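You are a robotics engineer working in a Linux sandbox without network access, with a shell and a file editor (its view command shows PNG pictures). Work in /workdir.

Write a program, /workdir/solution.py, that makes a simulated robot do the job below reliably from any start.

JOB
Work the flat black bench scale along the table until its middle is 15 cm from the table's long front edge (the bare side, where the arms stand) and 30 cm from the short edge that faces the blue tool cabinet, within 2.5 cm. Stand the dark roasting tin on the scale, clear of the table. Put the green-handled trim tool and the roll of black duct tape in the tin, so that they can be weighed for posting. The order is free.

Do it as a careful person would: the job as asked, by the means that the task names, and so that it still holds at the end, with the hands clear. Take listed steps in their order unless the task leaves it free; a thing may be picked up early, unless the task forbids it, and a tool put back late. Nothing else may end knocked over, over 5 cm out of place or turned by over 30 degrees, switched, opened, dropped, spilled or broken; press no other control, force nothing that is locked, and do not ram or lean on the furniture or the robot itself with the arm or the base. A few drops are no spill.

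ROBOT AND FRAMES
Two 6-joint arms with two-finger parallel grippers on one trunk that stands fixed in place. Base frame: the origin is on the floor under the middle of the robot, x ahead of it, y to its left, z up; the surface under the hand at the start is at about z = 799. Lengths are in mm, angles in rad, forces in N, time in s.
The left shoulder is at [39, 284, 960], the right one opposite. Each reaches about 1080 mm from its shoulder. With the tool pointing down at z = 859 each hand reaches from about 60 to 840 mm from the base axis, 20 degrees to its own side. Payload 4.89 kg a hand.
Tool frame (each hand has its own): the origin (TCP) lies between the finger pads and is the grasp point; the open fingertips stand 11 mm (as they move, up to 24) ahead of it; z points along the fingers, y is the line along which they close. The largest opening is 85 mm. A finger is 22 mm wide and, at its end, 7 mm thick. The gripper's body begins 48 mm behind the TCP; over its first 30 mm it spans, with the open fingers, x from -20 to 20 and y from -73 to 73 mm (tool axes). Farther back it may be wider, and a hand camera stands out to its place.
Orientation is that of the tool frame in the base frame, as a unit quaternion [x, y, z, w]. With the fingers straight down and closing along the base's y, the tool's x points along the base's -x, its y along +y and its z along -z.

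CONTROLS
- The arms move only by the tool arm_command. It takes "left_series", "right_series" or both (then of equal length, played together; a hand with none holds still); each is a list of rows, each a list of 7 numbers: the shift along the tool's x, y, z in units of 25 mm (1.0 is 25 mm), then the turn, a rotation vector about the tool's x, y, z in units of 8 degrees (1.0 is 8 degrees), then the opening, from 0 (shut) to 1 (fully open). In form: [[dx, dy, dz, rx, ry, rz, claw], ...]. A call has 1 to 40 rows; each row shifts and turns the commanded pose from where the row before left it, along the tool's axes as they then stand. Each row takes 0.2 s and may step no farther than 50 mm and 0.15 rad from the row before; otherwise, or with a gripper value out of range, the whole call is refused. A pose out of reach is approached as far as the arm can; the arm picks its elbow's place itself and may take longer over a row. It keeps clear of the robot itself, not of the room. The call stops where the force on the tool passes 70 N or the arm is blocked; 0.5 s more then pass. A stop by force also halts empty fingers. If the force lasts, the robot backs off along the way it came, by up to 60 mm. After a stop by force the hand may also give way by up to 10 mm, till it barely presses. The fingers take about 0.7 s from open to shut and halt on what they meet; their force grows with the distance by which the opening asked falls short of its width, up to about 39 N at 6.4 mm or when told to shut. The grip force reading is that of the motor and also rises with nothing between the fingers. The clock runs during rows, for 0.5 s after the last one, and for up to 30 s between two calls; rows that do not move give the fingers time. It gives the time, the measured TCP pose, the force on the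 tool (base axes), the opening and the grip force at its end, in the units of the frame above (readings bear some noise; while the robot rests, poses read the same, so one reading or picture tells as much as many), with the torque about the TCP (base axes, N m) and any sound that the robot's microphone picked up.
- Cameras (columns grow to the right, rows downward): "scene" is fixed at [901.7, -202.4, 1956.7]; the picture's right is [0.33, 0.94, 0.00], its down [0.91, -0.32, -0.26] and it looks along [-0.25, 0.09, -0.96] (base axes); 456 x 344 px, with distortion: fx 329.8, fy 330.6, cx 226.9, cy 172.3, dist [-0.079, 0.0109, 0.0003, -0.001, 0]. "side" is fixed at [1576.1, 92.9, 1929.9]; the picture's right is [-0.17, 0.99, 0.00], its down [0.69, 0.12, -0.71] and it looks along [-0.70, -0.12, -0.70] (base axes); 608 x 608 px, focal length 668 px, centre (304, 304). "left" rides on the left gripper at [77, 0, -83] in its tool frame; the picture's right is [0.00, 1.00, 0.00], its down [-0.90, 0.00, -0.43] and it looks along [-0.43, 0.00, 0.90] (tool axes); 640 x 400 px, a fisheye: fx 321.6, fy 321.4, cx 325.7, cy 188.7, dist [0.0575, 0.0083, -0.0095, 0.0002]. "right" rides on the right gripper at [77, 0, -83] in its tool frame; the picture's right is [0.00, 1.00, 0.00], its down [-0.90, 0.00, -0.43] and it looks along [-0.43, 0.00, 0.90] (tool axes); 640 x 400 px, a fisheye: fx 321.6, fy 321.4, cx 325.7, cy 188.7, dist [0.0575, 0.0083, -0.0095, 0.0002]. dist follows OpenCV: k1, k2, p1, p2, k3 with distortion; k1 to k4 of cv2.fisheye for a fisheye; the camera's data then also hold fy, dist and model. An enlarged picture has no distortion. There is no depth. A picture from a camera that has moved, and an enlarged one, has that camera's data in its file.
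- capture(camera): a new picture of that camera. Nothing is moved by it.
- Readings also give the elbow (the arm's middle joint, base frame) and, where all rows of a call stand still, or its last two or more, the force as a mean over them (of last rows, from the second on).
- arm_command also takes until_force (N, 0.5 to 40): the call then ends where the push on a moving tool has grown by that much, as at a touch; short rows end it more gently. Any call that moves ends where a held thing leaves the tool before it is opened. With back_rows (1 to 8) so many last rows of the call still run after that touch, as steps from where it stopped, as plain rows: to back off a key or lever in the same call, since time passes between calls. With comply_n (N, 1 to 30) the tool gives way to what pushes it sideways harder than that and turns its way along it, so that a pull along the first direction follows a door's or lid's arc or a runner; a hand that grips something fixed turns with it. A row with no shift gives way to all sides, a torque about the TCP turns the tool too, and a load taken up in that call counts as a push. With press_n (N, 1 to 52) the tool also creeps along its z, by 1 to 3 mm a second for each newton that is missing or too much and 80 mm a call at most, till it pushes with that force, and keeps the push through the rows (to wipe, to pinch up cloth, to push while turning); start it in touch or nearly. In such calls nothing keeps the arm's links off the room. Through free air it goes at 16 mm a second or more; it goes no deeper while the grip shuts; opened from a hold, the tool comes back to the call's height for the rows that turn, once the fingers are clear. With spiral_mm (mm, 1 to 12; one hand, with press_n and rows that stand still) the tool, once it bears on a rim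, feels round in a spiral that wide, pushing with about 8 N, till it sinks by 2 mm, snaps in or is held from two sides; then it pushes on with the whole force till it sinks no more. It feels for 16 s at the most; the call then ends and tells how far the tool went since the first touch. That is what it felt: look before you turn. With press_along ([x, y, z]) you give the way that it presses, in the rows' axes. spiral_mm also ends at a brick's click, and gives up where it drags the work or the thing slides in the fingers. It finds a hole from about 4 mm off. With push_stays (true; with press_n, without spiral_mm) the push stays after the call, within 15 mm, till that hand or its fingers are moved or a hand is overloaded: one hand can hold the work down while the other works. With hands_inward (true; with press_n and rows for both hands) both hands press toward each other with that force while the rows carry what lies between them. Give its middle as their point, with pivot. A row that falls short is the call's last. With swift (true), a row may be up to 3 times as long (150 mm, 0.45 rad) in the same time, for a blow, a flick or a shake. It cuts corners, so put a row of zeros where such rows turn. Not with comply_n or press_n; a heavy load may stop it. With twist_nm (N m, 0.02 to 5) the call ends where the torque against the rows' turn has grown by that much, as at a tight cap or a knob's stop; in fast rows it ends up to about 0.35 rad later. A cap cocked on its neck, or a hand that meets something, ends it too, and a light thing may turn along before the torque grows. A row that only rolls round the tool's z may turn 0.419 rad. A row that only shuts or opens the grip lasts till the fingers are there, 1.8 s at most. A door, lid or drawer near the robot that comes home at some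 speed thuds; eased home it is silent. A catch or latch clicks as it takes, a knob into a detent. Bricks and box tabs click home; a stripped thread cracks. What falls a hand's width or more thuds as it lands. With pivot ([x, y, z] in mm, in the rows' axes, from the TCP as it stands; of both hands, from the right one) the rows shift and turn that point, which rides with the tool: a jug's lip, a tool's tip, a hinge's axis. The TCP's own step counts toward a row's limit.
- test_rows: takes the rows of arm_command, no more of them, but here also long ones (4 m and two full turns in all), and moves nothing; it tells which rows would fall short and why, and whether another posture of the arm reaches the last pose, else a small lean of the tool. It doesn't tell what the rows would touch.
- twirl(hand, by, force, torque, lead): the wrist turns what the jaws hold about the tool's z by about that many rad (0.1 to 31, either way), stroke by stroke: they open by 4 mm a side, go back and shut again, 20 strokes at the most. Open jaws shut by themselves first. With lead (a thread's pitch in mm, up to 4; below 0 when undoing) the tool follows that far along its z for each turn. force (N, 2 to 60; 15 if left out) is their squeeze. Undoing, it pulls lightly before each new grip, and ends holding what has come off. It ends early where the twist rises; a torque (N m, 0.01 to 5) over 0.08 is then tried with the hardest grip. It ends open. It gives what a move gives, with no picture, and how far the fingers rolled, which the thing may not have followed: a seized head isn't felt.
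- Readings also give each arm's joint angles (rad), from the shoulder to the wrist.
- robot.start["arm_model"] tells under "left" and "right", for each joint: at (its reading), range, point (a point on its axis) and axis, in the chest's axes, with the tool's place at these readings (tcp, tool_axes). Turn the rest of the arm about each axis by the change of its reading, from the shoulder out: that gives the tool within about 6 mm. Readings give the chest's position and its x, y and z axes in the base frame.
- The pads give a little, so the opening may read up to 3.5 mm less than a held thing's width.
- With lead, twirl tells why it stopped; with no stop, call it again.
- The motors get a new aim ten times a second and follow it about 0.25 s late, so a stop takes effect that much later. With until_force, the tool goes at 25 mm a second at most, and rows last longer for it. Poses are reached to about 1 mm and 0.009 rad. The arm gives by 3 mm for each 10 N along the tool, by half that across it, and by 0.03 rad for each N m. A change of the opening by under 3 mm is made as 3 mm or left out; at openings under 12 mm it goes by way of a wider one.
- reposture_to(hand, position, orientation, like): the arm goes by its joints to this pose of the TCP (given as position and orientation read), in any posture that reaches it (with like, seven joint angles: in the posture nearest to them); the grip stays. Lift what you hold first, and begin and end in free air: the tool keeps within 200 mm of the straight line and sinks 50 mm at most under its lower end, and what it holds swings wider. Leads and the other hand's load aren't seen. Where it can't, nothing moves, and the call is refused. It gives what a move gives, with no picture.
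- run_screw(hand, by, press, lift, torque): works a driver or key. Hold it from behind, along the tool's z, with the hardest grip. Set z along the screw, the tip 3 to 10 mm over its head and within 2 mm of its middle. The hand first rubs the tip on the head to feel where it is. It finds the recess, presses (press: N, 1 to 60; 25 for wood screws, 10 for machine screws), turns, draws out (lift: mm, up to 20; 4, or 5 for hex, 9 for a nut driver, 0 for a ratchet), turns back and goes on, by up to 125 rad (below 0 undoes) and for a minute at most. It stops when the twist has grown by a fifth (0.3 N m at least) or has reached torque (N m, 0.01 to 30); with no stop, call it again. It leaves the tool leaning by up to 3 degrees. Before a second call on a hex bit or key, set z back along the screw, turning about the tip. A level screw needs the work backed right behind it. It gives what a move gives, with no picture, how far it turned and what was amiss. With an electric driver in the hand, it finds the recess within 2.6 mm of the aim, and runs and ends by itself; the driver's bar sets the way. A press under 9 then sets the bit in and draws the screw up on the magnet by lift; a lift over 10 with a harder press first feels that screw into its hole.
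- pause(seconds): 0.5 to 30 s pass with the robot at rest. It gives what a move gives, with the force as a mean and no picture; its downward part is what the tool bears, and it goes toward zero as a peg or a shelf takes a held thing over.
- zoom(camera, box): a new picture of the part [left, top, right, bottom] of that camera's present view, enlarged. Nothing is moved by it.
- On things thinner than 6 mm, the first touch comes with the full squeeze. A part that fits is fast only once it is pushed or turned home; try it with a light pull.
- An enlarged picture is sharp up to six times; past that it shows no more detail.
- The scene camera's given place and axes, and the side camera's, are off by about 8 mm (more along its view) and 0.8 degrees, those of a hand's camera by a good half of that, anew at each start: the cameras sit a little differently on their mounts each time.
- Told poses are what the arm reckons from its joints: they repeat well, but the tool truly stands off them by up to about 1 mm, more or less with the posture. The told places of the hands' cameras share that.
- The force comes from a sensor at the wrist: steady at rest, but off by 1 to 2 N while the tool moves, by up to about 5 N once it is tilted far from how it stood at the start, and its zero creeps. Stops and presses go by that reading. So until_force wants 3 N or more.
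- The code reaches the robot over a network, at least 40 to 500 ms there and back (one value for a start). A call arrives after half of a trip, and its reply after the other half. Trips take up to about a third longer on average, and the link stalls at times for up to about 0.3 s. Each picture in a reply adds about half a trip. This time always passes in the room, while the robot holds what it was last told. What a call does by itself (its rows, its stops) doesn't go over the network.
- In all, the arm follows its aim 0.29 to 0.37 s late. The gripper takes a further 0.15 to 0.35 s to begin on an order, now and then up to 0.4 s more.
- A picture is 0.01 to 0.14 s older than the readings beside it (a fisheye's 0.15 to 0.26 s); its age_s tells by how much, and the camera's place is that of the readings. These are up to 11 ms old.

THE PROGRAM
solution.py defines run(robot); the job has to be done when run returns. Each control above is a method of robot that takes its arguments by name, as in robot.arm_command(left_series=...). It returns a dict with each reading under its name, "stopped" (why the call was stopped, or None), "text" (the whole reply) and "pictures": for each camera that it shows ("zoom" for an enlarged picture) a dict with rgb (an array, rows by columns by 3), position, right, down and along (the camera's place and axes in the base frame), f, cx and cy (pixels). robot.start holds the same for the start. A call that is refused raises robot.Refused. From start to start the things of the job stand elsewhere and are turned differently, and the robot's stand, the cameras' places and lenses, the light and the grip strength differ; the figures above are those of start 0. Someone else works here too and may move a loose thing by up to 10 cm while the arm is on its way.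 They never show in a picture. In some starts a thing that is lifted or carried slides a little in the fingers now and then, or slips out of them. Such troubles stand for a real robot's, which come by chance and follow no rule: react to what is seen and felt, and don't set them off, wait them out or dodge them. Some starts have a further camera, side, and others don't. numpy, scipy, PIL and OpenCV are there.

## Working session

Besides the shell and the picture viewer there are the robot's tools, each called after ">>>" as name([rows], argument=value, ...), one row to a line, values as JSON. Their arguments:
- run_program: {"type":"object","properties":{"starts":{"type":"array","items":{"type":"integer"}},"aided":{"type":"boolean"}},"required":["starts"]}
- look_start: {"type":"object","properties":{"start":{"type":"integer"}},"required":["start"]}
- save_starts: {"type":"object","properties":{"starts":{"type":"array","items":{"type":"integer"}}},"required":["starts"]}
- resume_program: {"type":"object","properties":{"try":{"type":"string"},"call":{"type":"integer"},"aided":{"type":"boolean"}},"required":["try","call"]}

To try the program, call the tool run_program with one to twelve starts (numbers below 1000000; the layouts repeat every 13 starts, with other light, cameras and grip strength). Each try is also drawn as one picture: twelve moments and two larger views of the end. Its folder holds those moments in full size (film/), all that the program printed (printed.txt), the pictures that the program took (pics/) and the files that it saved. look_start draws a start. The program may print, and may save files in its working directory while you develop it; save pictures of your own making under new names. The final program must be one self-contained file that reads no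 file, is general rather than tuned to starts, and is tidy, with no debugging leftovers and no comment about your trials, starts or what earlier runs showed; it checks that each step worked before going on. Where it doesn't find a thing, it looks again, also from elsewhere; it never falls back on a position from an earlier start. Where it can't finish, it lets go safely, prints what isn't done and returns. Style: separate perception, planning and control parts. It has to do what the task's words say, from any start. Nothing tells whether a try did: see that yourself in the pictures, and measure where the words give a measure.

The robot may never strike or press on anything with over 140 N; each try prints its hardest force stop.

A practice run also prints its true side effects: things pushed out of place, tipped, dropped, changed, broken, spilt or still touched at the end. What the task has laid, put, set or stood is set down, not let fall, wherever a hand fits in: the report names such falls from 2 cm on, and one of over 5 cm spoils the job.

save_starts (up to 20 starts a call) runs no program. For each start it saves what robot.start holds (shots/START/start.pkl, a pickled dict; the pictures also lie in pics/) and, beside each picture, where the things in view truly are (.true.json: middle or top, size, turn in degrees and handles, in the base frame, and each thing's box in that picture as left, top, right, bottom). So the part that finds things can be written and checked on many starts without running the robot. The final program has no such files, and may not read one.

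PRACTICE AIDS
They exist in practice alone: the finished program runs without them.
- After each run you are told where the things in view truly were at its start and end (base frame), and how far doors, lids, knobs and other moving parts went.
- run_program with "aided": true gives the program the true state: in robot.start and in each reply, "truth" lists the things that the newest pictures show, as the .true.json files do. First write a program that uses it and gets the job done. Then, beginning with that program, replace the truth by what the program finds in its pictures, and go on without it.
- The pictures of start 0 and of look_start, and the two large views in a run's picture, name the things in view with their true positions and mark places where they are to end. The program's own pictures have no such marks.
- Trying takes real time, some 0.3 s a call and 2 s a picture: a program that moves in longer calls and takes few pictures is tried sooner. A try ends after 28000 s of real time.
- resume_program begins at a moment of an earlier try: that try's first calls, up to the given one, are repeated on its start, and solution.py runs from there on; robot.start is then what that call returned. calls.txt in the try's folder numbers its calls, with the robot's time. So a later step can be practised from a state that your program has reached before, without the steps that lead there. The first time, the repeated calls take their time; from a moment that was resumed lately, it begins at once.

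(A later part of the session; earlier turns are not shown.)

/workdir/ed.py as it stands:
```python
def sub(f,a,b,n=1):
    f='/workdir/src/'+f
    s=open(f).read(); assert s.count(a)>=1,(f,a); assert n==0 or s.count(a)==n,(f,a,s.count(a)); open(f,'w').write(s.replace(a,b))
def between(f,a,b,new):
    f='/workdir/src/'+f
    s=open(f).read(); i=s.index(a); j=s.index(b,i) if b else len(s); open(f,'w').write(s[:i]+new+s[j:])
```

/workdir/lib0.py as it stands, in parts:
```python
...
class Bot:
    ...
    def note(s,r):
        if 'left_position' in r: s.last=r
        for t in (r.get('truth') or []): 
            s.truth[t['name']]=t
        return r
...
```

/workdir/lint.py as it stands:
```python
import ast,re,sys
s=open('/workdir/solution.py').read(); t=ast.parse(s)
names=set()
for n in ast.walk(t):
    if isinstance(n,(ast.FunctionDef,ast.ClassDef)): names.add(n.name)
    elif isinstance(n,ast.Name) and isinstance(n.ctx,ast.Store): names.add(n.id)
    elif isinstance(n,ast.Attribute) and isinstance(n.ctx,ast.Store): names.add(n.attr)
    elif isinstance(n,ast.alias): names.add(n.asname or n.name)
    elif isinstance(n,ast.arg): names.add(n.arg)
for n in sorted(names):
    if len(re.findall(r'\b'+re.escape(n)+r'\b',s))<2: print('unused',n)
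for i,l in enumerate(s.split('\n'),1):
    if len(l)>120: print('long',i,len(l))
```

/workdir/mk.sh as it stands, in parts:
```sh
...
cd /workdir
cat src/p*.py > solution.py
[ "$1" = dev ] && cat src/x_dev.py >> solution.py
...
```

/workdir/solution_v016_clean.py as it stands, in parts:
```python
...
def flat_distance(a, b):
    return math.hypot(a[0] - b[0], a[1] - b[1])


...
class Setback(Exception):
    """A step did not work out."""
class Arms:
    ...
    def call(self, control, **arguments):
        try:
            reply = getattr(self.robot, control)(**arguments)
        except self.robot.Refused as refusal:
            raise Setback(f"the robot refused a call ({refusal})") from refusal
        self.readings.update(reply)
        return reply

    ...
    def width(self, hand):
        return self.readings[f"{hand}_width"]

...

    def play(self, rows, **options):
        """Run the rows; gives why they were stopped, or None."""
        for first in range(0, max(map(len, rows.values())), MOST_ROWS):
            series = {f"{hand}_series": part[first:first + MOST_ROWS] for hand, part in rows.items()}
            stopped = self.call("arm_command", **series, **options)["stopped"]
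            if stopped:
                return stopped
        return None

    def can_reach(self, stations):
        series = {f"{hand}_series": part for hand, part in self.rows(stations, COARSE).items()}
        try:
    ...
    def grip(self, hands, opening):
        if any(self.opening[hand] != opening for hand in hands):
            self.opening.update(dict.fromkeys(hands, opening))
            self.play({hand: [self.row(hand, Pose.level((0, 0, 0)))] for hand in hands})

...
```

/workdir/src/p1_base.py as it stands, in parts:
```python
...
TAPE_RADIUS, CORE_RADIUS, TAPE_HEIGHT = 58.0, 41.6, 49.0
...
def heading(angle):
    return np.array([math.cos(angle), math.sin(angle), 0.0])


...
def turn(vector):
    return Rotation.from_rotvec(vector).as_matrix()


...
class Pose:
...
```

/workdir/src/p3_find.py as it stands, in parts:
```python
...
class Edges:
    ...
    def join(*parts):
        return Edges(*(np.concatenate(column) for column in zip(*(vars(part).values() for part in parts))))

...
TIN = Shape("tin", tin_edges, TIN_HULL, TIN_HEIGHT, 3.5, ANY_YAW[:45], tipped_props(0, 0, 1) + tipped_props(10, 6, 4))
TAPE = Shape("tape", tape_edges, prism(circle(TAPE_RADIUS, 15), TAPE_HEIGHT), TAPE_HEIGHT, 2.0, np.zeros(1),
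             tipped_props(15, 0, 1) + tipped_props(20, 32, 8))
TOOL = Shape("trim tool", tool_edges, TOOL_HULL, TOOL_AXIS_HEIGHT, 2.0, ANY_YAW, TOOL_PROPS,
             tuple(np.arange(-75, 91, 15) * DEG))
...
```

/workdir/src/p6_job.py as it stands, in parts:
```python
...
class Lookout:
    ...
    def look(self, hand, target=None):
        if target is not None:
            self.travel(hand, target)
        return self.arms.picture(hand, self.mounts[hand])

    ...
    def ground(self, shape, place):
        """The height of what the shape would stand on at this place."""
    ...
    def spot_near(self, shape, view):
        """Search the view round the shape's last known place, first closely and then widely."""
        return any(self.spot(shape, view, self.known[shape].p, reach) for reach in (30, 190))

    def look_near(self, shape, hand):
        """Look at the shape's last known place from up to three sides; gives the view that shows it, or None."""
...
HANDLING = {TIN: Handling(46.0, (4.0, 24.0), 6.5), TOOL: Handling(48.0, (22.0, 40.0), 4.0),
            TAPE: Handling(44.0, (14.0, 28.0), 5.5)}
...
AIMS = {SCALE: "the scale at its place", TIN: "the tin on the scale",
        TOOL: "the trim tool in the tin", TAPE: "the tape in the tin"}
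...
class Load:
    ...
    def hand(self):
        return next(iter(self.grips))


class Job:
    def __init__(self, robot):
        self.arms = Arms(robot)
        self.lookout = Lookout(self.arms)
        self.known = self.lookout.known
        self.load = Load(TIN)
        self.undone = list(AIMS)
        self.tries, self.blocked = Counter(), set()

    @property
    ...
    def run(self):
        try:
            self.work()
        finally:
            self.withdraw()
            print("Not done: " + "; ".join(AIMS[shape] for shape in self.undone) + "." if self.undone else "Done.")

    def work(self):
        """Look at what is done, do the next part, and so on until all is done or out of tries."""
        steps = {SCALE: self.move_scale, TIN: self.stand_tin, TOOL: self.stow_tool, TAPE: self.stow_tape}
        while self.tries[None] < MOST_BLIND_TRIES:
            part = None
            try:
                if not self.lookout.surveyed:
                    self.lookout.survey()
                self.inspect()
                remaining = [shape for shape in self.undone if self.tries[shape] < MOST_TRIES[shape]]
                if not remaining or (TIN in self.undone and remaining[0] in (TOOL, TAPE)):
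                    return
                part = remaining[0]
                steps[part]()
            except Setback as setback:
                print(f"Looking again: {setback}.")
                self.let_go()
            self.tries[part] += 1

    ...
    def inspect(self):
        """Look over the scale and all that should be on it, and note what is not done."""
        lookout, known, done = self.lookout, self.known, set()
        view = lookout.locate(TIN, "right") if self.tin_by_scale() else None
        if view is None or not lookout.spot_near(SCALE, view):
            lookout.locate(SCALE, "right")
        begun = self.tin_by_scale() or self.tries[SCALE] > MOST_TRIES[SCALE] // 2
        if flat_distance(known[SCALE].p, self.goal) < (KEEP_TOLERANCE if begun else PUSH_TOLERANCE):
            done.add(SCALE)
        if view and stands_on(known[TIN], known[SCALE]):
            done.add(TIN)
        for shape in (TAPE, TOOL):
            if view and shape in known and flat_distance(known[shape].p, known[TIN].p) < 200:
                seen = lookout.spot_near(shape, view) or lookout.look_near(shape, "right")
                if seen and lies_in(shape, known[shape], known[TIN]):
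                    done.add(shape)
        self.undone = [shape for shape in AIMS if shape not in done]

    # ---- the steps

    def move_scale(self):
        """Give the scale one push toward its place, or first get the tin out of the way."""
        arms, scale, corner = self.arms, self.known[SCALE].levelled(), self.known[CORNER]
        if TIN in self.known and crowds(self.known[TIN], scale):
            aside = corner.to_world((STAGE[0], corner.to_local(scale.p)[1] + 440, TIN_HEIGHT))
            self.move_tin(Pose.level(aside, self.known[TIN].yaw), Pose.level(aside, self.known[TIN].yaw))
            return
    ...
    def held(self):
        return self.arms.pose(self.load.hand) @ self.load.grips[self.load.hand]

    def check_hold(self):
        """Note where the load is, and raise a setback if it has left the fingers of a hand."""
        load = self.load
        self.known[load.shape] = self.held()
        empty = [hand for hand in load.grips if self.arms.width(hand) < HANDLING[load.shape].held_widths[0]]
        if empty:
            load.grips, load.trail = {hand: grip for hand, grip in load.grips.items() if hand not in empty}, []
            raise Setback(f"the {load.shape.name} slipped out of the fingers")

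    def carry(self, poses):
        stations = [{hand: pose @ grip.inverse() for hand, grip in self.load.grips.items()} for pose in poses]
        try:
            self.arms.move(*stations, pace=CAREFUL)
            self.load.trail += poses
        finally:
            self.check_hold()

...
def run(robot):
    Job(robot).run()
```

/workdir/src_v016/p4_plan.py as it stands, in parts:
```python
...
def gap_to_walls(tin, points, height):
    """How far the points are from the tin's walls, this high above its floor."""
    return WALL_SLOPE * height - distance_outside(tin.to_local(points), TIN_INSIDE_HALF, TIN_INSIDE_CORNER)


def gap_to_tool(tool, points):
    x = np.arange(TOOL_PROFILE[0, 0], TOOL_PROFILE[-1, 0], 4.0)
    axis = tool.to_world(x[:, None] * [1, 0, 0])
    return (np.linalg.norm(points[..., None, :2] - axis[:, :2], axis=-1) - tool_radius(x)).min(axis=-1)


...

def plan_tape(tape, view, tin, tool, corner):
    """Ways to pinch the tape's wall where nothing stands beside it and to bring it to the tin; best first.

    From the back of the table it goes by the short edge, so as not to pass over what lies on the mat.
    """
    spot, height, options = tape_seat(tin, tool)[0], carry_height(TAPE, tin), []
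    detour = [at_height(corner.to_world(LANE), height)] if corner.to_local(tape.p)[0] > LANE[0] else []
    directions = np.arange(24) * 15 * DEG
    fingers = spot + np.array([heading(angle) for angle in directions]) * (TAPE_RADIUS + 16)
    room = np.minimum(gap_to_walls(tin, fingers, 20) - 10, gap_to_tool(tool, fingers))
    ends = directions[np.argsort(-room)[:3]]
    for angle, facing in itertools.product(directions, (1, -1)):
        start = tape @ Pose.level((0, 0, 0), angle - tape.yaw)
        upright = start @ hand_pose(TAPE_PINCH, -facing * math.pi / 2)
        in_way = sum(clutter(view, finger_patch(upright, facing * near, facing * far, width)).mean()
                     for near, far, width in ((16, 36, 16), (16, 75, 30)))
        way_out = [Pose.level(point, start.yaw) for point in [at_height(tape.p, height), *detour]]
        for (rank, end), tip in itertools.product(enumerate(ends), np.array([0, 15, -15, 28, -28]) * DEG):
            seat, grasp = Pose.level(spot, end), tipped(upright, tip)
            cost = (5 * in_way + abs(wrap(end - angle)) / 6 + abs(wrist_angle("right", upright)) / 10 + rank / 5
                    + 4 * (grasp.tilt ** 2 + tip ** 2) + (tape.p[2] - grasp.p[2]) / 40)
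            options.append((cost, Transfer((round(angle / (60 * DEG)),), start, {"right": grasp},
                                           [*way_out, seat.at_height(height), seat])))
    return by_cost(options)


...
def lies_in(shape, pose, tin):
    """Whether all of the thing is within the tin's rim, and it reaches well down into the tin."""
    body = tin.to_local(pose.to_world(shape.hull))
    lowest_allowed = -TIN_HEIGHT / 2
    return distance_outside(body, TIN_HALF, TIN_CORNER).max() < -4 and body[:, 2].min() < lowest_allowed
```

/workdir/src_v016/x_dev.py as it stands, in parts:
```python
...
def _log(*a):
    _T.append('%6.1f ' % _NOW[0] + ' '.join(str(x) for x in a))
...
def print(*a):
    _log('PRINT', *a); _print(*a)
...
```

```bash
cd /workdir && cat runs/017_start4571/printed.txt; python3 - <<'E'
L=open('/workdir/runs/017_start4571/calls.txt').read().split('\n')
out=[];
for l in L[140:232]:
    p=l.split()
    if len(p)>=4: out.append('%s:%s'%(p[1],{'arm_command':'m','pause':'p','capture':'CAP','test_rows':'t'}[p[3]]))
print(' '.join(out))
E
grep -h -B3 -A8 "held thing left\|slipped" runs/015_start22/trace.txt runs/015_start30/trace.txt | grep -v capture | cut -c1-210
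```

```text
Looking again: the trim tool slipped out of the fingers.
Looking again: the trim tool slipped out of the fingers.
Looking again: a move was cut short (stopped in row 1 (left hand): the held thing left the tool; the commanded pose is now the measured one).
Looking again: the trim tool slipped out of the fingers.
Done.
272.6:m 275.8:m 276.9:p 276.9:CAP 280.7:m 284.8:m 285.9:p 286.0:CAP 286.7:t 289.1:m 290.7:m 291.8:p 291.9:CAP 292.8:m 299.1:m 300.2:p 300.2:CAP 301.6:m 303.1:m 304.2:p 304.2:CAP 304.9:m 308.7:m 311.1:m 312.2:p 312.2:CAP 315.1:m 319.2:m 320.3:p 320.5:CAP 326.1:m 327.2:p 327.3:CAP 327.7:t 329.2:m 332.1:m 333.1:p 333.2:CAP 334.2:m 340.1:m 341.1:p 341.3:CAP 343.4:m 344.8:m 348.3:m 351.4:m 352.5:p 352.5:CAP 355.4:m 358.8:m 359.9:p 360.0:CAP 364.6:m 365.7:p 365.8:CAP 366.2:t 367.9:m 370.8:m 371.9:p 372.1:CAP 373.0:m 378.9:m 379.9:p 380.0:CAP 381.6:m 383.1:m 384.1:p 384.2:CAP 393.3:m 394.4:m 395.4:p 395.5:CAP 396.8:m 403.0:m 404.1:p 404.2:CAP 405.9:m 407.8:m 412.8:m 415.1:m 416.1:p 416.2:CAP 422.3:m 423.4:p 423.5:CAP 424.0:t 425.7:m 427.8:m 428.9:p 429.0:CAP 429.9:m 435.0:m
 260.4     held trim tool (734.4 216.5 908.2 y31.7 t2.4) fit 0.88 seen 0.65 TRUE [786.0, 248.0, 906.0] y-90.0 t2 z[886.0, 925.0]
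 260.4         moved in hand [-0.3 -0.2 -0.3] [1.2 2.  0.1]
 263.5 #121 L 40  [591.4, 152.3, 918.1] y31 l1 F [0.2, 0.1, -0.3] T [0.0, 0.01, 0.01] w 10.4 g2 stopped in row 6 (left hand): the held thing left the tool; 
 263.5 PRINT Looking again: the trim tool slipped out of the fingers.
 267.1 #122 L 12  [398.7, 559.5, 1150.1] y0 l0 F [-0.3, -0.2, -0.3] T [0.06, -0.05, 0.01] w 0.0 g21 
 270.1 #123 R 9  [474.0, -285.4, 1166.8] y0 l0 F [0.9, -0.5, 0.5] T [0.07, 0.11, -0.01] w 45.5 g0 
 271.4     search30 tin (506.0 -286.7 865.4 y24.7 t0.5) fit 0.90 seen 0.94 TRUE [506.0, -287.0, 840.0] y-65.0 t0 z[815.0, 865.0]
 271.4     search30 scale (482.7 -298.3 814.9 y25.3 t0.1) fit 1.00 seen 0.35 TRUE [482.0, -299.0, 806.0] y-65.0 t0 z[797.0, 815.0]
 275.2 #126 R 9  [399.6, -661.3, 1149.5] y0 l0 F [0.8, 0.6, 0.5] T [-0.1, 0.13, -0.01] w 45.5 g0 
 278.4 #127 L 10  [593.4, 156.3, 1110.1] y-0 l0 F [0.0, 0.4, -0.1] T [-0.08, -0.01, 0.01] w 0.0 g21 
--
 241.3     held trim tool (733.9 265.2 909.8 y32.2 t2.2) fit 0.83 seen 0.63 TRUE [786.0, 298.0, 905.0] y-89.0 t2 z[886.0, 925.0]
 241.3         moved in hand [ 0.2 -0.7  1.4] [0.6 2.2 0.5]
 248.2 #121 L 40  [479.5, 148.0, 917.8] y-56 l2 F [-0.1, -0.4, -0.5] T [0.01, 0.0, -0.02] w 0.0 g28 stopped in row 29 (left hand): the held thing left the tool;
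 248.2 PRINT Looking again: the trim tool slipped out of the fingers.
 251.4 #122 L 12  [400.4, 560.0, 1150.7] y0 l0 F [0.0, -0.1, -0.3] T [-0.01, -0.03, 0.01] w 0.0 g27 
 254.3 #123 R 10  [473.3, -237.6, 1166.6] y-0 l0 F [-0.1, -0.6, 0.0] T [0.08, -0.01, 0.0] w 46.4 g0 
 255.5     search30 tin (504.4 -238.3 865.8 y24.2 t0.5) fit 0.90 seen 0.93 TRUE [504.0, -238.0, 840.0] y114.0 t0 z[815.0, 865.0]
 255.5     search30 scale (482.0 -249.4 814.9 y25.0 t0.0) fit 1.00 seen 0.34 TRUE [481.0, -249.0, 806.0] y-65.0 t0 z[797.0, 815.0]
 258.9 #126 R 10  [400.4, -660.7, 1149.2] y-0 l0 F [0.3, -0.2, -0.2] T [0.02, 0.06, 0.01] w 46.4 g0 
 261.7 #127 L 10  [473.1, 149.5, 1113.4] y-0 l0 F [0.2, 0.3, -0.3] T [-0.09, 0.02, -0.01] w 0.0 g27 
```

```bash
cd /workdir && python3 - <<'E'
from ed import *
J='p6_job.py'
sub(J,'''        self.tries, self.blocked = Counter(), set()
''','''        self.tries, self.blocked, self.fallen = Counter(), set(), set()
''')
sub(J,'''                part = remaining[0]
''','''                part = remaining[0]
                self.fallen.discard(part)
''')
sub(J,'''        """Look over the scale and all that should be on it, and note what is not done."""
''','''        """Look over the scale and all that should be on it, and note what is not done.

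        What has fallen into the tin has not been set down, so it is taken up once more.
        """
''')
sub(J,'''                if seen and lies_in(shape, known[shape], known[TIN]):
''','''                if seen and lies_in(shape, known[shape], known[TIN]) and shape not in self.fallen:
''')
between(J,'''    def check_hold(self):''','''    def carry(self, poses):''','''    def check_hold(self):
        """Note where the load is, and raise a setback if it has left the fingers of a hand."""
        load, shape, pose = self.load, self.load.shape, self.held()
        self.known[shape] = pose
        empty = [hand for hand in load.grips if self.arms.width(hand) < HANDLING[shape].held_widths[0]]
        if empty:
            load.grips, load.trail = {hand: grip for hand, grip in load.grips.items() if hand not in empty}, []
            if pose.p[2] - shape.height - self.lookout.ground(shape, pose.p) > 15:
                self.fallen.add(shape)
            self.arms.grip(empty, HANDLING[shape].opening)
            raise Setback(f"the {shape.name} slipped out of the fingers")

''')
P='p4_plan.py'
sub(P,'''def plan_tape(tape, view, tin, tool, corner):''','''def finger_room(spot, directions, tin, tool):
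    """How much room a finger has on each of these sides of the tape, if that lies at this spot in the tin."""
    fingers = spot + np.array([heading(angle) for angle in directions]) * (TAPE_RADIUS + 16)
    return np.minimum(gap_to_walls(tin, fingers, 20) - 10, gap_to_tool(tool, fingers))


def plan_tape(tape, view, tin, tool, corner):''')
sub(P,'''    fingers = spot + np.array([heading(angle) for angle in directions]) * (TAPE_RADIUS + 16)
    room = np.minimum(gap_to_walls(tin, fingers, 20) - 10, gap_to_tool(tool, fingers))
    ends = directions[np.argsort(-room)[:3]]
''','''    ends = directions[np.argsort(-finger_room(spot, directions, tin, tool))[:3]]
    if gap_to_walls(tin, tape.p, 0) > 0:
        directions = directions[np.argsort(-finger_room(tape.p, directions, tin, tool))[:5]]
''')
E
cat > scen.py <<'E'

_KEYS = KEYS
_run1 = _run
def _run(robot):
    key = _KEYS.get(tuple(robot.start['left_position'][:2]), '')
    _log('SCENARIO', key)
    job = Job(robot); once = [True]
    def first():
        r = once[0]; once[0] = False; return r
    carry = job.carry
    def drop(hands):
        job.arms.grip(hands, 60.0 if job.load.shape is TOOL else 46.0)
        job.arms.call('pause', seconds=1)
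        job.arms.grip(hands, 0.0)
        job.check_hold()
    def c(poses):
        shape = job.load.shape
        if key == 'toolside' and shape is TOOL and len(poses) > 1 and first():
            carry(poses[:-2] + [poses[-2] @ Pose(np.zeros(3), turn(np.array([0.7, 0, 0])))]); drop([job.load.hand])
        carry(poses)
        if len(job.load.trail) > 2 and (key, shape) in (('tapein', TAPE), ('toolin', TOOL)) and first():
            drop([job.load.hand])
    job.carry = c
    job.run()
E
python3 - <<'E'
import pickle,glob
ks={}
for n,k in ((20,'toolin'),(23,'tapein'),(24,'toolside'),(25,'toolin'),(31,'tapein')):
    rec,_=pickle.load(open('/workdir/runs/015_start%d/rec.pkl'%n,'rb')); ks[tuple(rec[0][2]['left_position'][:2])]=k
s=open('/workdir/scen.py').read().replace('= KEYS','= '+repr(ks)); open('/workdir/scen.py','w').write(s); print(ks)
E
./mk.sh dev scen.py
```

```text
{(528.8, 186.5): 'toolin', (465.2, 93.0): 'tapein', (551.1, 231.8): 'toolside', (529.9, 182.7): 'toolin', (534.0, 170.3): 'tapein'}
1591 solution.py
```

>>> run_program(starts=[20,23,24,25,31], aided=true)

```text
start 20: the program ran to its end; ended at 366 s after 187 calls; force stops 0; side effects: none; picture: runs/019_start20/film.png
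truly, at the start (base frame, mm): bench scale middle [487.0, -191.0, 806.0], turned -65.0 degrees; bare table strip top [475.0, 150.0, 797.0], turned -90.0 degrees; roasting tin middle [521.0, 346.0, 822.0], turned 91.0 degrees; bench scale pan top [503.0, -183.0, 815.0], turned -65.0 degrees; trim clip tool middle [786.0, 198.0, 813.0], turned -90.0 degrees; duct tape roll middle [817.0, -579.0, 824.0], turned -9.0 degrees; near third captive bolt middle [750.0, -320.0, 842.0], slid to -0.0 (shut 0.0, open 10.0); rail bolt middle [785.0, -305.0, 853.0], turned -90.0 degrees; bench scale tare button middle [432.0, -277.0, 816.0], slid to -0.0 (shut 0.0, open 2.0); near right captive bolt middle [792.0, -416.0, 849.0], slid to -0.0 (shut 0.0, open 10.0); port gasket middle [812.0, -345.0, 869.0], turned -90.0 degrees; near second captive bolt middle [733.0, -218.0, 842.0], slid to -0.0 (shut 0.0, open 10.0); dust cap middle [754.0, -478.0, 811.0], turned -90.0 degrees; oil-stained paper wad middle [802.0, -343.0, 832.0]; port gasket middle [797.0, -243.0, 869.0], turned -90.0 degrees; rail bolt middle [770.0, -198.0, 853.0], turned -90.0 degrees
truly, at the end (base frame, mm): bench scale middle [481.0, -352.0, 806.0], turned -65.0 degrees; bare table strip top [475.0, 150.0, 797.0], turned -90.0 degrees; roasting tin middle [505.0, -341.0, 840.0], turned 115.0 degrees; bench scale pan top [497.0, -344.0, 815.0], turned -65.0 degrees; trim clip tool middle [476.0, -348.0, 832.0], turned 158.0 degrees; duct tape roll middle [552.0, -390.0, 843.0], turned 4.0 degrees; bench scale tare button middle [426.0, -438.0, 816.0], slid to -0.0 (shut 0.0, open 2.0)
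truly, parts that move: near third captive bolt slides from 0 (shut) to 10 (open) mm: -0 at the start, -0 to -0 on the way, -0 at the end; bench scale tare button slides from 0 (shut) to 2 (open) mm: -0 at the start, -0 to -0 on the way, -0 at the end; near right captive bolt slides from 0 (shut) to 10 (open) mm: -0 at the start, -0 to -0 on the way, -0 at the end; near second captive bolt slides from 0 (shut) to 10 (open) mm: -0 at the start, -0 to -0 on the way, -0 at the end; near left captive bolt slides from 0 (shut) to 10 (open) mm: -0 at the start, -0 to -0 on the way, -0 at the end; pliers handle turns from 0 (shut) to 22 (open) degrees: -0 at the start, -0 to -0 on the way, -0 at the end; lockout tail cap turns from 0 (shut) to 90 (open) degrees: 0 at the start, 0 to 0 on the way, 0 at the end; far right captive bolt slides from 0 (shut) to 10 (open) mm: -0 at the start, -0 to -0 on the way, -0 at the end
Looking again: the trim tool slipped out of the fingers.
Done.

start 23: the program ran to its end; ended at 498 s after 228 calls; force stops 0; side effects: none; picture: runs/019_start23/film.png
truly, at the start (base frame, mm): bench scale middle [561.0, -158.0, 806.0], turned -65.0 degrees; bare table strip top [525.0, 200.0, 797.0], turned -90.0 degrees; roasting tin middle [570.0, 180.0, 822.0], turned -86.0 degrees; bench scale pan top [577.0, -151.0, 815.0], turned -65.0 degrees; trim clip tool middle [836.0, 248.0, 813.0], turned -90.0 degrees; duct tape roll middle [943.0, -449.0, 824.0], turned -90.0 degrees; bench scale tare button middle [506.0, -244.0, 816.0], slid to -0.0 (shut 0.0, open 2.0); rail bolt middle [820.0, -148.0, 853.0], turned -90.0 degrees; rail bolt middle [835.0, -255.0, 853.0], turned -90.0 degrees; port gasket middle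 [847.0, -193.0, 869.0], turned -90.0 degrees
truly, at the end (base frame, mm): bench scale middle [532.0, -301.0, 806.0], turned -66.0 degrees; bare table strip top [525.0, 200.0, 797.0], turned -90.0 degrees; roasting tin middle [552.0, -292.0, 840.0], turned -67.0 degrees; bench scale pan top [549.0, -294.0, 815.0], turned -66.0 degrees; trim clip tool middle [522.0, -300.0, 832.0], turned 38.0 degrees; duct tape roll middle [596.0, -347.0, 843.0], turned -137.0 degrees; bench scale tare button middle [476.0, -386.0, 816.0], slid to -0.0 (shut 0.0, open 2.0)
truly, parts that move: bench scale tare button slides from 0 (shut) to 2 (open) mm: -0 at the start, -0 to -0 on the way, -0 at the end; pliers handle turns from 0 (shut) to 22 (open) degrees: -0 at the start, -0 to -0 on the way, -0 at the end; lockout tail cap turns from 0 (shut) to 90 (open) degrees: 0 at the start, 0 to 0 on the way, 0 at the end; near second captive bolt slides from 0 (shut) to 10 (open) mm: -0 at the start, -0 to -0 on the way, -0 at the end; far right captive bolt slides from 0 (shut) to 10 (open) mm: -0 at the start, -0 to -0 on the way, -0 at the end; near right captive bolt slides from 0 (shut) to 10 (open) mm: -0 at the start, -0 to -0 on the way, -0 at the end; near third captive bolt slides from 0 (shut) to 10 (open) mm: -0 at the start, -0 to -0 on the way, -0 at the end; near left captive bolt slides from 0 (shut) to 10 (open) mm: -0 at the start, -0 to -0 on the way, -0 at the end
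Looking again: a move was cut short (stopped in row 15 (left hand): the held thing left the tool; the commanded pose is now the measured one).
While putting the trim tool down: the trim tool slipped out of the fingers.
Looking again: the tape slipped out of the fingers.
Done.

start 24: the program ran to its end; ended at 402 s after 211 calls; force stops 0; side effects: none; picture: runs/019_start24/film.png
truly, at the start (base frame, mm): bench scale middle [469.0, -90.0, 806.0], turned -65.0 degrees; bare table strip top [425.0, 250.0, 797.0], turned -90.0 degrees; roasting tin middle [426.0, 349.0, 822.0], turned 10.0 degrees; bench scale pan top [485.0, -82.0, 815.0], turned -65.0 degrees; trim clip tool middle [736.0, 298.0, 813.0], turned -90.0 degrees; duct tape roll middle [843.0, -399.0, 824.0], turned -90.0 degrees; near third captive bolt middle [700.0, -220.0, 842.0], slid to -0.0 (shut 0.0, open 10.0); port gasket middle [762.0, -245.0, 869.0], turned -90.0 degrees; rail bolt middle [735.0, -205.0, 853.0], turned -90.0 degrees; near right captive bolt middle [742.0, -316.0, 849.0], slid to -0.0 (shut 0.0, open 10.0); port gasket middle [747.0, -143.0, 869.0], turned -90.0 degrees; oil-stained paper wad middle [752.0, -243.0, 832.0]; near second captive bolt middle [684.0, -118.0, 842.0], slid to -0.0 (shut 0.0, open 10.0); dust cap middle [704.0, -378.0, 811.0], turned -90.0 degrees; rail bolt middle [720.0, -98.0, 853.0], turned -90.0 degrees; port gasket middle [816.0, -197.0, 869.0], turned -90.0 degrees
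truly, at the end (base frame, mm): bench scale middle [427.0, -248.0, 806.0], turned -65.0 degrees; bare table strip top [425.0, 250.0, 797.0], turned -90.0 degrees; roasting tin middle [452.0, -243.0, 840.0], turned -66.0 degrees; bench scale pan top [443.0, -241.0, 815.0], turned -65.0 degrees; trim clip tool middle [426.0, -250.0, 835.0], turned 67.0 degrees; duct tape roll middle [500.0, -298.0, 843.0], turned -17.0 degrees
truly, parts that move: near third captive bolt slides from 0 (shut) to 10 (open) mm: -0 at the start, -0 to -0 on the way, -0 at the end; near right captive bolt slides from 0 (shut) to 10 (open) mm: -0 at the start, -0 to -0 on the way, -0 at the end; near second captive bolt slides from 0 (shut) to 10 (open) mm: -0 at the start, -0 to -0 on the way, -0 at the end; near left captive bolt slides from 0 (shut) to 10 (open) mm: -0 at the start, -0 to -0 on the way, -0 at the end; pliers handle turns from 0 (shut) to 22 (open) degrees: -0 at the start, -0 to -0 on the way, -0 at the end; telescopic handle slides from 0 (shut) to 70 (open) mm: -0 at the start, -0 to -0 on the way, -0 at the end; far left captive bolt slides from 0 (shut) to 10 (open) mm: -0 at the start, -0 to -0 on the way, -0 at the end; flashlight button slides from 0 (shut) to 2 (open) mm: -0 at the start, -0 to -0 on the way, -0 at the end
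Looking again: the trim tool slipped out of the fingers.
Done.

start 25: the program ran to its end; ended at 375 s after 200 calls; force stops 0; side effects: none; picture: runs/019_start25/film.png
truly, at the start (base frame, mm): bench scale middle [569.0, -196.0, 806.0], turned -65.0 degrees; bare table strip top [525.0, 150.0, 797.0], turned -90.0 degrees; roasting tin middle [533.0, 234.0, 822.0], turned -80.0 degrees; bench scale pan top [585.0, -189.0, 815.0], turned -65.0 degrees; trim clip tool middle [836.0, 198.0, 813.0], turned -90.0 degrees; duct tape roll middle [943.0, -499.0, 824.0], turned -90.0 degrees; bench scale tare button middle [514.0, -282.0, 816.0], slid to -0.0 (shut 0.0, open 2.0); rail bolt middle [835.0, -305.0, 853.0], turned -90.0 degrees; near right captive bolt middle [842.0, -416.0, 849.0], slid to -0.0 (shut 0.0, open 10.0); port gasket middle [862.0, -345.0, 869.0], turned -90.0 degrees; dust cap middle [804.0, -478.0, 811.0], turned -90.0 degrees; port gasket middle [847.0, -243.0, 869.0], turned -90.0 degrees; oil-stained paper wad middle [852.0, -343.0, 832.0]; rail bolt middle [820.0, -198.0, 853.0], turned -90.0 degrees; port gasket middle [916.0, -297.0, 869.0], turned -90.0 degrees; port gasket middle [831.0, -138.0, 869.0], turned -90.0 degrees
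truly, at the end (base frame, mm): bench scale middle [531.0, -349.0, 806.0], turned -65.0 degrees; bare table strip top [525.0, 150.0, 797.0], turned -90.0 degrees; roasting tin middle [554.0, -338.0, 840.0], turned -66.0 degrees; bench scale pan top [548.0, -341.0, 815.0], turned -65.0 degrees; trim clip tool middle [523.0, -347.0, 832.0], turned 157.0 degrees; duct tape roll middle [600.0, -394.0, 843.0], turned -48.0 degrees; bench scale tare button middle [477.0, -435.0, 816.0], slid to -0.0 (shut 0.0, open 2.0)
truly, parts that move: bench scale tare button slides from 0 (shut) to 2 (open) mm: -0 at the start, -0 to -0 on the way, -0 at the end; near right captive bolt slides from 0 (shut) to 10 (open) mm: -0 at the start, -0 to -0 on the way, -0 at the end; lockout tail cap turns from 0 (shut) to 90 (open) degrees: 0 at the start, 0 to 0 on the way, 0 at the end; pliers handle turns from 0 (shut) to 22 (open) degrees: -0 at the start, -0 to -0 on the way, -0 at the end; near second captive bolt slides from 0 (shut) to 10 (open) mm: -0 at the start, -0 to -0 on the way, -0 at the end; near third captive bolt slides from 0 (shut) to 10 (open) mm: -0 at the start, -0 to -0 on the way, -0 at the end; far right captive bolt slides from 0 (shut) to 10 (open) mm: -0 at the start, -0 to -0 on the way, -0 at the end; near left captive bolt slides from 0 (shut) to 10 (open) mm: -0 at the start, -0 to -0 on the way, -0 at the end
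Looking again: the trim tool slipped out of the fingers.
Looking again: the tape is no longer where it was seen.
Done.

start 31: the program ran to its end; ended at 338 s after 186 calls; force stops 0; side effects: none; picture: runs/019_start31/film.png
truly, at the start (base frame, mm): bench scale middle [480.0, -138.0, 806.0], turned -65.0 degrees; bare table strip top [475.0, 200.0, 797.0], turned -90.0 degrees; roasting tin middle [474.0, 366.0, 822.0], turned -53.0 degrees; bench scale pan top [496.0, -130.0, 815.0], turned -65.0 degrees; trim clip tool middle [786.0, 248.0, 813.0], turned -90.0 degrees; duct tape roll middle [893.0, -449.0, 824.0], turned -90.0 degrees; bench scale tare button middle [425.0, -224.0, 816.0], slid to -0.0 (shut 0.0, open 2.0); near second captive bolt middle [734.0, -168.0, 842.0], slid to -0.0 (shut 0.0, open 10.0); near third captive bolt middle [750.0, -270.0, 842.0], slid to -0.0 (shut 0.0, open 10.0); rail bolt middle [770.0, -148.0, 853.0], turned -90.0 degrees; rail bolt middle [785.0, -255.0, 853.0], turned -90.0 degrees; port gasket middle [797.0, -193.0, 869.0], turned -90.0 degrees; flashlight middle [806.0, 302.0, 817.0], turned -58.0 degrees; port gasket middle [781.0, -88.0, 869.0], turned -90.0 degrees; port gasket middle [812.0, -295.0, 869.0], turned -90.0 degrees; hose pliers middle [822.0, 102.0, 805.0], turned -90.0 degrees
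truly, at the end (base frame, mm): bench scale middle [481.0, -300.0, 806.0], turned -65.0 degrees; bare table strip top [475.0, 200.0, 797.0], turned -90.0 degrees; roasting tin middle [507.0, -293.0, 840.0], turned -66.0 degrees; bench scale pan top [497.0, -293.0, 815.0], turned -65.0 degrees; trim clip tool middle [479.0, -304.0, 832.0], turned 156.0 degrees; duct tape roll middle [554.0, -347.0, 843.0], turned -44.0 degrees; bench scale tare button middle [425.0, -386.0, 816.0], slid to -0.0 (shut 0.0, open 2.0)
truly, parts that move: bench scale tare button slides from 0 (shut) to 2 (open) mm: -0 at the start, -0 to -0 on the way, -0 at the end; near second captive bolt slides from 0 (shut) to 10 (open) mm: -0 at the start, -0 to -0 on the way, -0 at the end; near third captive bolt slides from 0 (shut) to 10 (open) mm: -0 at the start, -0 to -0 on the way, -0 at the end; pliers handle turns from 0 (shut) to 22 (open) degrees: -0 at the start, -0 to -0 on the way, -0 at the end; far left captive bolt slides from 0 (shut) to 10 (open) mm: -0 at the start, -0 to -0 on the way, -0 at the end; swivel drive turns from -10 (shut) to 115 (open) degrees: 0 at the start, 0 to 0 on the way, 0 at the end; lockout tail cap turns from 0 (shut) to 90 (open) degrees: 0 at the start, 0 to 0 on the way, 0 at the end; near right captive bolt slides from 0 (shut) to 10 (open) mm: -0 at the start, -0 to -0 on the way, -0 at the end
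Looking again: the tape slipped out of the fingers.
Done.
```

```bash
cd /workdir && for s in 20 23 24 25 31; do echo "== $s"; a=$(grep -n "PRINT" runs/019_start$s/trace.txt | head -1 | cut -d: -f1); tail -n +$a runs/019_start$s/trace.txt | grep "PRINT\|search.* \(trim tool\|tape\)\| uf" | grep -v "uf4.0.*g0 $" | sed 's/F \[.*\] T \[[^]]*\]//; s/stopped in row/stop/; s/ z\[.*//' | cut -c1-135 | head -13; done
```

```text
== 20
 257.6 PRINT Looking again: the trim tool slipped out of the fingers.
 266.2     search30 trim tool (460.9 -287.0 835.2 y-80.0 t0.2) fit 0.88 seen 1.00 TRUE [473.0, -348.0, 832.0] y158.0 t2
 275.6     search30 trim tool (461.3 -286.2 837.7 y-79.8 t0.4) fit 0.89 seen 1.00 TRUE [473.0, -348.0, 832.0] y158.0 t2
 304.5 #150 L 29 uf4.0 [467.4, -289.4, 849.5] y-80 l2  w 34.0 g28 stop 26 (left hand): the force on the tool changed
 318.1     search30 trim tool (463.8 -287.2 835.7 y-80.4 t0.2) fit 0.91 seen 1.00 TRUE [475.0, -348.0, 832.0] y158.0 t2
 323.2     search30 tape (815.1 -579.1 851.6 y0.0 t0.2) fit 0.99 seen 1.00 TRUE [817.0, -579.0, 824.0] y-9.0 t0
 353.9 #179 R 29 uf5.5 [539.3, -344.3, 860.9] y14 l2  w 21.4 g29 stop 26 (right hand): the force on the tool change
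 362.0     search30 tape (548.0 -388.7 875.7 y0.0 t0.9) fit 1.00 seen 1.00 TRUE [552.0, -390.0, 843.0] y4.0 t0
 362.0     search30 trim tool (464.0 -286.3 834.3 y-80.4 t0.4) fit 0.89 seen 0.92 TRUE [476.0, -348.0, 832.0] y158.0 t2
 365.8 PRINT Done.
== 23
 272.4 PRINT Looking again: a move was cut short (stop 15 (left hand): the held thing left the tool; the commanded pose is now the meas
 277.8 PRINT While putting the trim tool down: the trim tool slipped out of the fingers.
 295.2     search30 trim tool (812.4 264.7 815.8 y36.8 t0.0) fit 0.30 seen 0.98 TRUE [470.0, 258.0, 810.0] y165.0 t178
 295.2     search190 trim tool (954.4 364.5 815.9 y-148.7 t30.0) fit 0.47 seen 0.55 TRUE [470.0, 258.0, 810.0] y165.0 t178
 305.0     search30 trim tool (794.1 258.4 816.9 y35.7 t30.0) fit 0.32 seen 1.00 TRUE [470.0, 258.0, 810.0] y165.0 t178
 305.0     search190 trim tool (740.7 105.1 815.7 y-3.1 t30.0) fit 0.39 seen 0.94 TRUE [470.0, 258.0, 810.0] y165.0 t178
 316.0     search30 trim tool (795.2 257.5 816.9 y35.8 t45.0) fit 0.34 seen 1.00 TRUE [470.0, 258.0, 810.0] y165.0 t178
 316.0     search190 trim tool (899.6 75.8 815.6 y-79.0 t15.0) fit 0.34 seen 1.00 TRUE [470.0, 258.0, 810.0] y165.0 t178
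 325.8     search350 trim tool (838.1 -149.7 815.0 y-84.5 t60.0) fit 0.56 seen 1.00 TRUE [470.0, 258.0, 810.0] y165.0 t178
 332.6     search350 trim tool (1072.4 503.3 813.7 y-178.8 t0.1) fit 0.42 seen 1.00 TRUE [470.0, 258.0, 810.0] y165.0 t178
 340.3     search350 trim tool (425.2 215.6 816.5 y43.2 t0.0) fit 0.89 seen 1.00 TRUE [470.0, 258.0, 810.0] y165.0 t178
 344.6     search30 trim tool (425.0 216.4 815.0 y43.2 t0.2) fit 0.94 seen 0.82 TRUE [470.0, 258.0, 810.0] y165.0 t178
 388.1 #167 L 29 uf4.0 [517.2, -241.6, 848.5] y-82 l2  w 33.6 g24 stop 27 (left hand): the force on the tool changed
== 24
 285.0 PRINT Looking again: the trim tool slipped out of the fingers.
 300.1     search30 trim tool (452.7 132.0 815.5 y-91.4 t30.0) fit 0.38 seen 1.00 TRUE [474.0, 71.0, 813.0] y63.0 t112
 300.1     search190 trim tool (465.9 131.4 818.0 y-87.0 t71.5) fit 0.80 seen 1.00 TRUE [474.0, 71.0, 813.0] y63.0 t112
 335.3 #173 L 29 uf4.0 [412.9, -190.2, 851.2] y-81 l2  w 32.9 g29 stop 27 (left hand): the force on the tool changed
 348.8     search30 trim tool (410.9 -186.0 834.8 y-80.5 t74.8) fit 0.86 seen 1.00 TRUE [423.0, -246.0, 835.0] y68.0 t112
 355.5     search30 tape (840.3 -399.1 850.8 y-0.0 t0.2) fit 1.00 seen 1.00 TRUE [843.0, -399.0, 824.0] y-90.0 t0
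 386.9 #202 R 29 uf5.5 [488.5, -250.8, 859.7] y14 l3  w 21.7 g28 stop 24 (right hand): the force on the tool change
 388.0 #203 R 8 uf5.5 [488.3, -250.9, 859.7] y14 l3  w 21.7 g29 stop 3 (right hand): the force on the tool changed
 396.3     search30 tape (495.4 -297.2 874.8 y0.0 t0.8) fit 1.00 seen 1.00 TRUE [500.0, -298.0, 843.0] y-17.0 t0
 396.3     search30 trim tool (408.8 -190.0 852.4 y-78.0 t67.3) fit 0.84 seen 0.82 TRUE [426.0, -250.0, 835.0] y67.0 t112
 402.4 PRINT Done.
== 25
 250.1 PRINT Looking again: the trim tool slipped out of the fingers.
 258.3     search30 trim tool (512.0 -281.6 836.9 y-81.0 t0.2) fit 0.90 seen 1.00 TRUE [524.0, -343.0, 832.0] y157.0 t2
 268.4     search30 trim tool (514.0 -281.3 835.7 y-80.9 t0.4) fit 0.91 seen 1.00 TRUE [524.0, -343.0, 832.0] y157.0 t2
 297.9 #151 L 29 uf4.0 [516.3, -287.0, 847.0] y-80 l4  w 33.5 g22 stop 28 (left hand): the force on the tool changed
 311.6     search30 trim tool (511.9 -284.3 837.1 y-81.3 t0.2) fit 0.92 seen 1.00 TRUE [523.0, -346.0, 832.0] y157.0 t2
 316.5     search30 tape (939.7 -497.6 851.9 y-0.0 t0.2) fit 1.00 seen 1.00 TRUE [943.0, -499.0, 824.0] y-90.0 t0
 322.9 PRINT Looking again: the tape is no longer where it was seen.
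 327.4     search30 trim tool (512.1 -284.2 835.1 y-81.3 t0.1) fit 0.92 seen 1.00 TRUE [523.0, -346.0, 832.0] y157.0 t2
 332.3     search30 tape (956.1 -496.0 848.9 y-0.0 t0.0) fit 0.18 seen 1.00 TRUE [872.0, -544.0, 824.0] y-90.0 t0
 332.3     search190 tape (869.5 -542.7 851.9 y-0.0 t0.5) fit 0.99 seen 0.90 TRUE [872.0, -544.0, 824.0] y-90.0 t0
 361.7 #191 R 29 uf5.5 [587.7, -346.1, 859.4] y14 l3  w 21.6 g21 stop 24 (right hand): the force on the tool change
 362.9 #192 R 7 uf5.5 [587.7, -346.0, 859.4] y14 l3  w 21.6 g22 stop 3 (right hand): the force on the tool changed
 370.8     search30 tape (596.8 -392.1 874.1 y0.0 t0.7) fit 1.00 seen 1.00 TRUE [600.0, -394.0, 843.0] y-48.0 t0
== 31
 295.5 PRINT Looking again: the tape slipped out of the fingers.
 298.7     search30 tape (547.0 -338.1 874.9 y0.0 t0.7) fit 1.00 seen 1.00 TRUE [550.0, -339.0, 843.0] y-27.0 t0
 298.7     search30 trim tool (467.6 -241.3 835.8 y-81.5 t0.2) fit 0.91 seen 0.90 TRUE [478.0, -302.0, 832.0] y157.0 t2
 302.3     search30 tape (548.2 -338.6 873.2 y0.0 t0.3) fit 1.00 seen 1.00 TRUE [550.0, -339.0, 843.0] y-27.0 t0
 325.1 #177 R 29 uf5.5 [543.0, -301.1, 862.5] y14 l3  w 21.7 g42 stop 24 (right hand): the force on the tool change
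 326.4 #178 R 8 uf5.5 [543.0, -301.0, 862.5] y14 l3  w 21.7 g42 stop 3 (right hand): the force on the tool changed
 334.3     search30 tape (550.6 -347.1 874.6 y0.0 t0.7) fit 1.00 seen 1.00 TRUE [554.0, -347.0, 843.0] y-44.0 t0
 334.3     search30 trim tool (469.0 -243.8 835.5 y-81.8 t0.3) fit 0.92 seen 0.94 TRUE [479.0, -304.0, 832.0] y156.0 t2
 338.0 PRINT Done.
```

```bash
cd /workdir && python3 - <<'E'
from ed import *
import glob
def where(t): return [f[4:] for f in glob.glob('src/p*.py') if t in open(f).read()][0]
sub(where('def play('),'''        """Run the rows; gives why they were stopped, or None."""
''','''        """Run the rows; gives why they were stopped, or None. Fingers that lost their load get time to shut."""
''')
sub(where('def play('),'''            if stopped:
                return stopped
        return None
''','''            if stopped:
                if "left the tool" in stopped:
                    self.call("pause", seconds=1.0)
                return stopped
        return None
''')
J='p6_job.py'
between(J,'''        for shape in (TAPE, TOOL):
            if view and shape in known''','''    # ---- the steps''','''        done.update(shape for shape in (TAPE, TOOL) if view and self.stowed(shape, view))
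        self.undone = [shape for shape in AIMS if shape not in done]

    def stowed(self, shape, view):
        """Whether the thing lies in the tin, as this view shows or else a closer look.

        What has fallen in has not been set down, so it does not count and is taken up once more.
        """
        lookout, known = self.lookout, self.known
        if shape not in known or flat_distance(known[shape].p, known[TIN].p) > 200:
            return False
        looks = (lambda: lookout.spot_near(shape, view), lambda: lookout.look_near(shape, "right"))
        return any(look() and lies_in(shape, known[shape], known[TIN]) for look in looks) and shape not in self.fallen

''')
sub(J,'''        """Look over the scale and all that should be on it, and note what is not done.

        What has fallen into the tin has not been set down, so it is taken up once more.
        """
''','''        """Look over the scale and all that should be on it, and note what is not done."""
''')
E
./mk.sh && python3 lint.py; diff solution_v016_clean.py solution.py
```

```text
1504 solution.py
unused __matmul__
46,47c46,47
< TOOL_PATCHES = ([(-10.2, 30.2, angle * DEG) for angle in (-125, -55, 55, 125)]
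<                 + [(45.2, 8.8, angle * DEG) for angle in (-125, -55, 0, 55, 125, 180)])
---
> TOOL_PATCHES = ([(-10.2, 30.2, angle * DEG) for angle in (-129, -53, 53, 129)]
>                 + [(45.2, 8.8, angle * DEG) for angle in (-120, -58, 0, 58, 120, 180)])
438a439,440
>     """The fork is flat and bent, so it counts only where the eye faces it."""
>     shank_end = 182 if abs(eye[2]) > abs(eye[1]) else 147
440c442
<                       *tool_outline(eye, np.arange(86, 182, 4.0), LIGHT),
---
>                       *tool_outline(eye, np.arange(86, shank_end, 4.0), LIGHT),
452c454,455
<     `props` lists the rises and the turns (in its own frame) with which it may lie propped up on something.
---
>     `props` lists the rises and the turns (in its own frame) with which it may lie propped up on something,
>     and `rolls` the angles about its x axis by which it may lie rolled over.
460a464,468
>     rolls: tuple = ()
> 
>     def slope(self, pose):
>         """How far from level it lies; a roll does not count."""
>         return math.asin(min(1.0, abs(pose.R[2, 0]))) if self.rolls else pose.tilt
480c488,489
< TOOL = Shape("trim tool", tool_edges, TOOL_HULL, TOOL_AXIS_HEIGHT, 2.0, ANY_YAW, TOOL_PROPS)
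---
> TOOL = Shape("trim tool", tool_edges, TOOL_HULL, TOOL_AXIS_HEIGHT, 2.0, ANY_YAW, TOOL_PROPS,
>              tuple(np.arange(-75, 91, 15) * DEG))
605a615,617
>     if best.fit < 0.87:
>         starts = [best.pose @ Pose(np.zeros(3), turn(roll * heading(0))) for roll in shape.rolls]
>         best = best_of([best] + [refine(shape, [view], start, 7, STANDING) for start in starts])
885a898,903
> def finger_room(spot, directions, tin, tool):
>     """How much room a finger has on each of these sides of the tape, if that lies at this spot in the tin."""
>     fingers = spot + np.array([heading(angle) for angle in directions]) * (TAPE_RADIUS + 16)
>     return np.minimum(gap_to_walls(tin, fingers, 20) - 10, gap_to_tool(tool, fingers))
> 
> 
894,896c912,914
<     fingers = spot + np.array([heading(angle) for angle in directions]) * (TAPE_RADIUS + 16)
<     room = np.minimum(gap_to_walls(tin, fingers, 20) - 10, gap_to_tool(tool, fingers))
<     ends = directions[np.argsort(-room)[:3]]
---
>     ends = directions[np.argsort(-finger_room(spot, directions, tin, tool))[:3]]
>     if gap_to_walls(tin, tape.p, 0) > 0:
>         directions = directions[np.argsort(-finger_room(tape.p, directions, tin, tool))[:5]]
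979c997
<         """Run the rows; gives why they were stopped, or None."""
---
>         """Run the rows; gives why they were stopped, or None. Fingers that lost their load get time to shut."""
983a1002,1003
>                 if "left the tool" in stopped:
>                     self.call("pause", seconds=1.0)
1149c1169
<         if abs(pose.p[2] - shape.height - self.ground(shape, pose.p)) > 10 or pose.tilt > 8 * DEG:
---
>         if abs(pose.p[2] - shape.height - self.ground(shape, pose.p)) > 10 or shape.slope(pose) > 8 * DEG:
1226c1246
<         self.tries, self.blocked = Counter(), set()
---
>         self.tries, self.blocked, self.fallen = Counter(), set(), set()
1251a1272
>                 self.fallen.discard(part)
1273,1277c1294
<         for shape in (TAPE, TOOL):
<             if view and shape in known and flat_distance(known[shape].p, known[TIN].p) < 200:
<                 seen = lookout.spot_near(shape, view) or lookout.look_near(shape, "right")
<                 if seen and lies_in(shape, known[shape], known[TIN]):
<                     done.add(shape)
---
>         done.update(shape for shape in (TAPE, TOOL) if view and self.stowed(shape, view))
1279a1297,1307
>     def stowed(self, shape, view):
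>         """Whether the thing lies in the tin, as this view shows or else a closer look.
> 
>         What has fallen in has not been set down, so it does not count and is taken up once more.
>         """
>         lookout, known = self.lookout, self.known
>         if shape not in known or flat_distance(known[shape].p, known[TIN].p) > 200:
>             return False
>         looks = (lambda: lookout.spot_near(shape, view), lambda: lookout.look_near(shape, "right"))
>         return any(look() and lies_in(shape, known[shape], known[TIN]) for look in looks) and shape not in self.fallen
> 
1395,1397c1423,1425
<         load = self.load
<         self.known[load.shape] = self.held()
<         empty = [hand for hand in load.grips if self.arms.width(hand) < HANDLING[load.shape].held_widths[0]]
---
>         load, shape, pose = self.load, self.load.shape, self.held()
>         self.known[shape] = pose
>         empty = [hand for hand in load.grips if self.arms.width(hand) < HANDLING[shape].held_widths[0]]
1400c1428,1431
<             raise Setback(f"the {load.shape.name} slipped out of the fingers")
---
>             if pose.p[2] - shape.height - self.lookout.ground(shape, pose.p) > 15:
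>                 self.fallen.add(shape)
>             self.arms.grip(empty, HANDLING[shape].opening)
>             raise Setback(f"the {shape.name} slipped out of the fingers")
```

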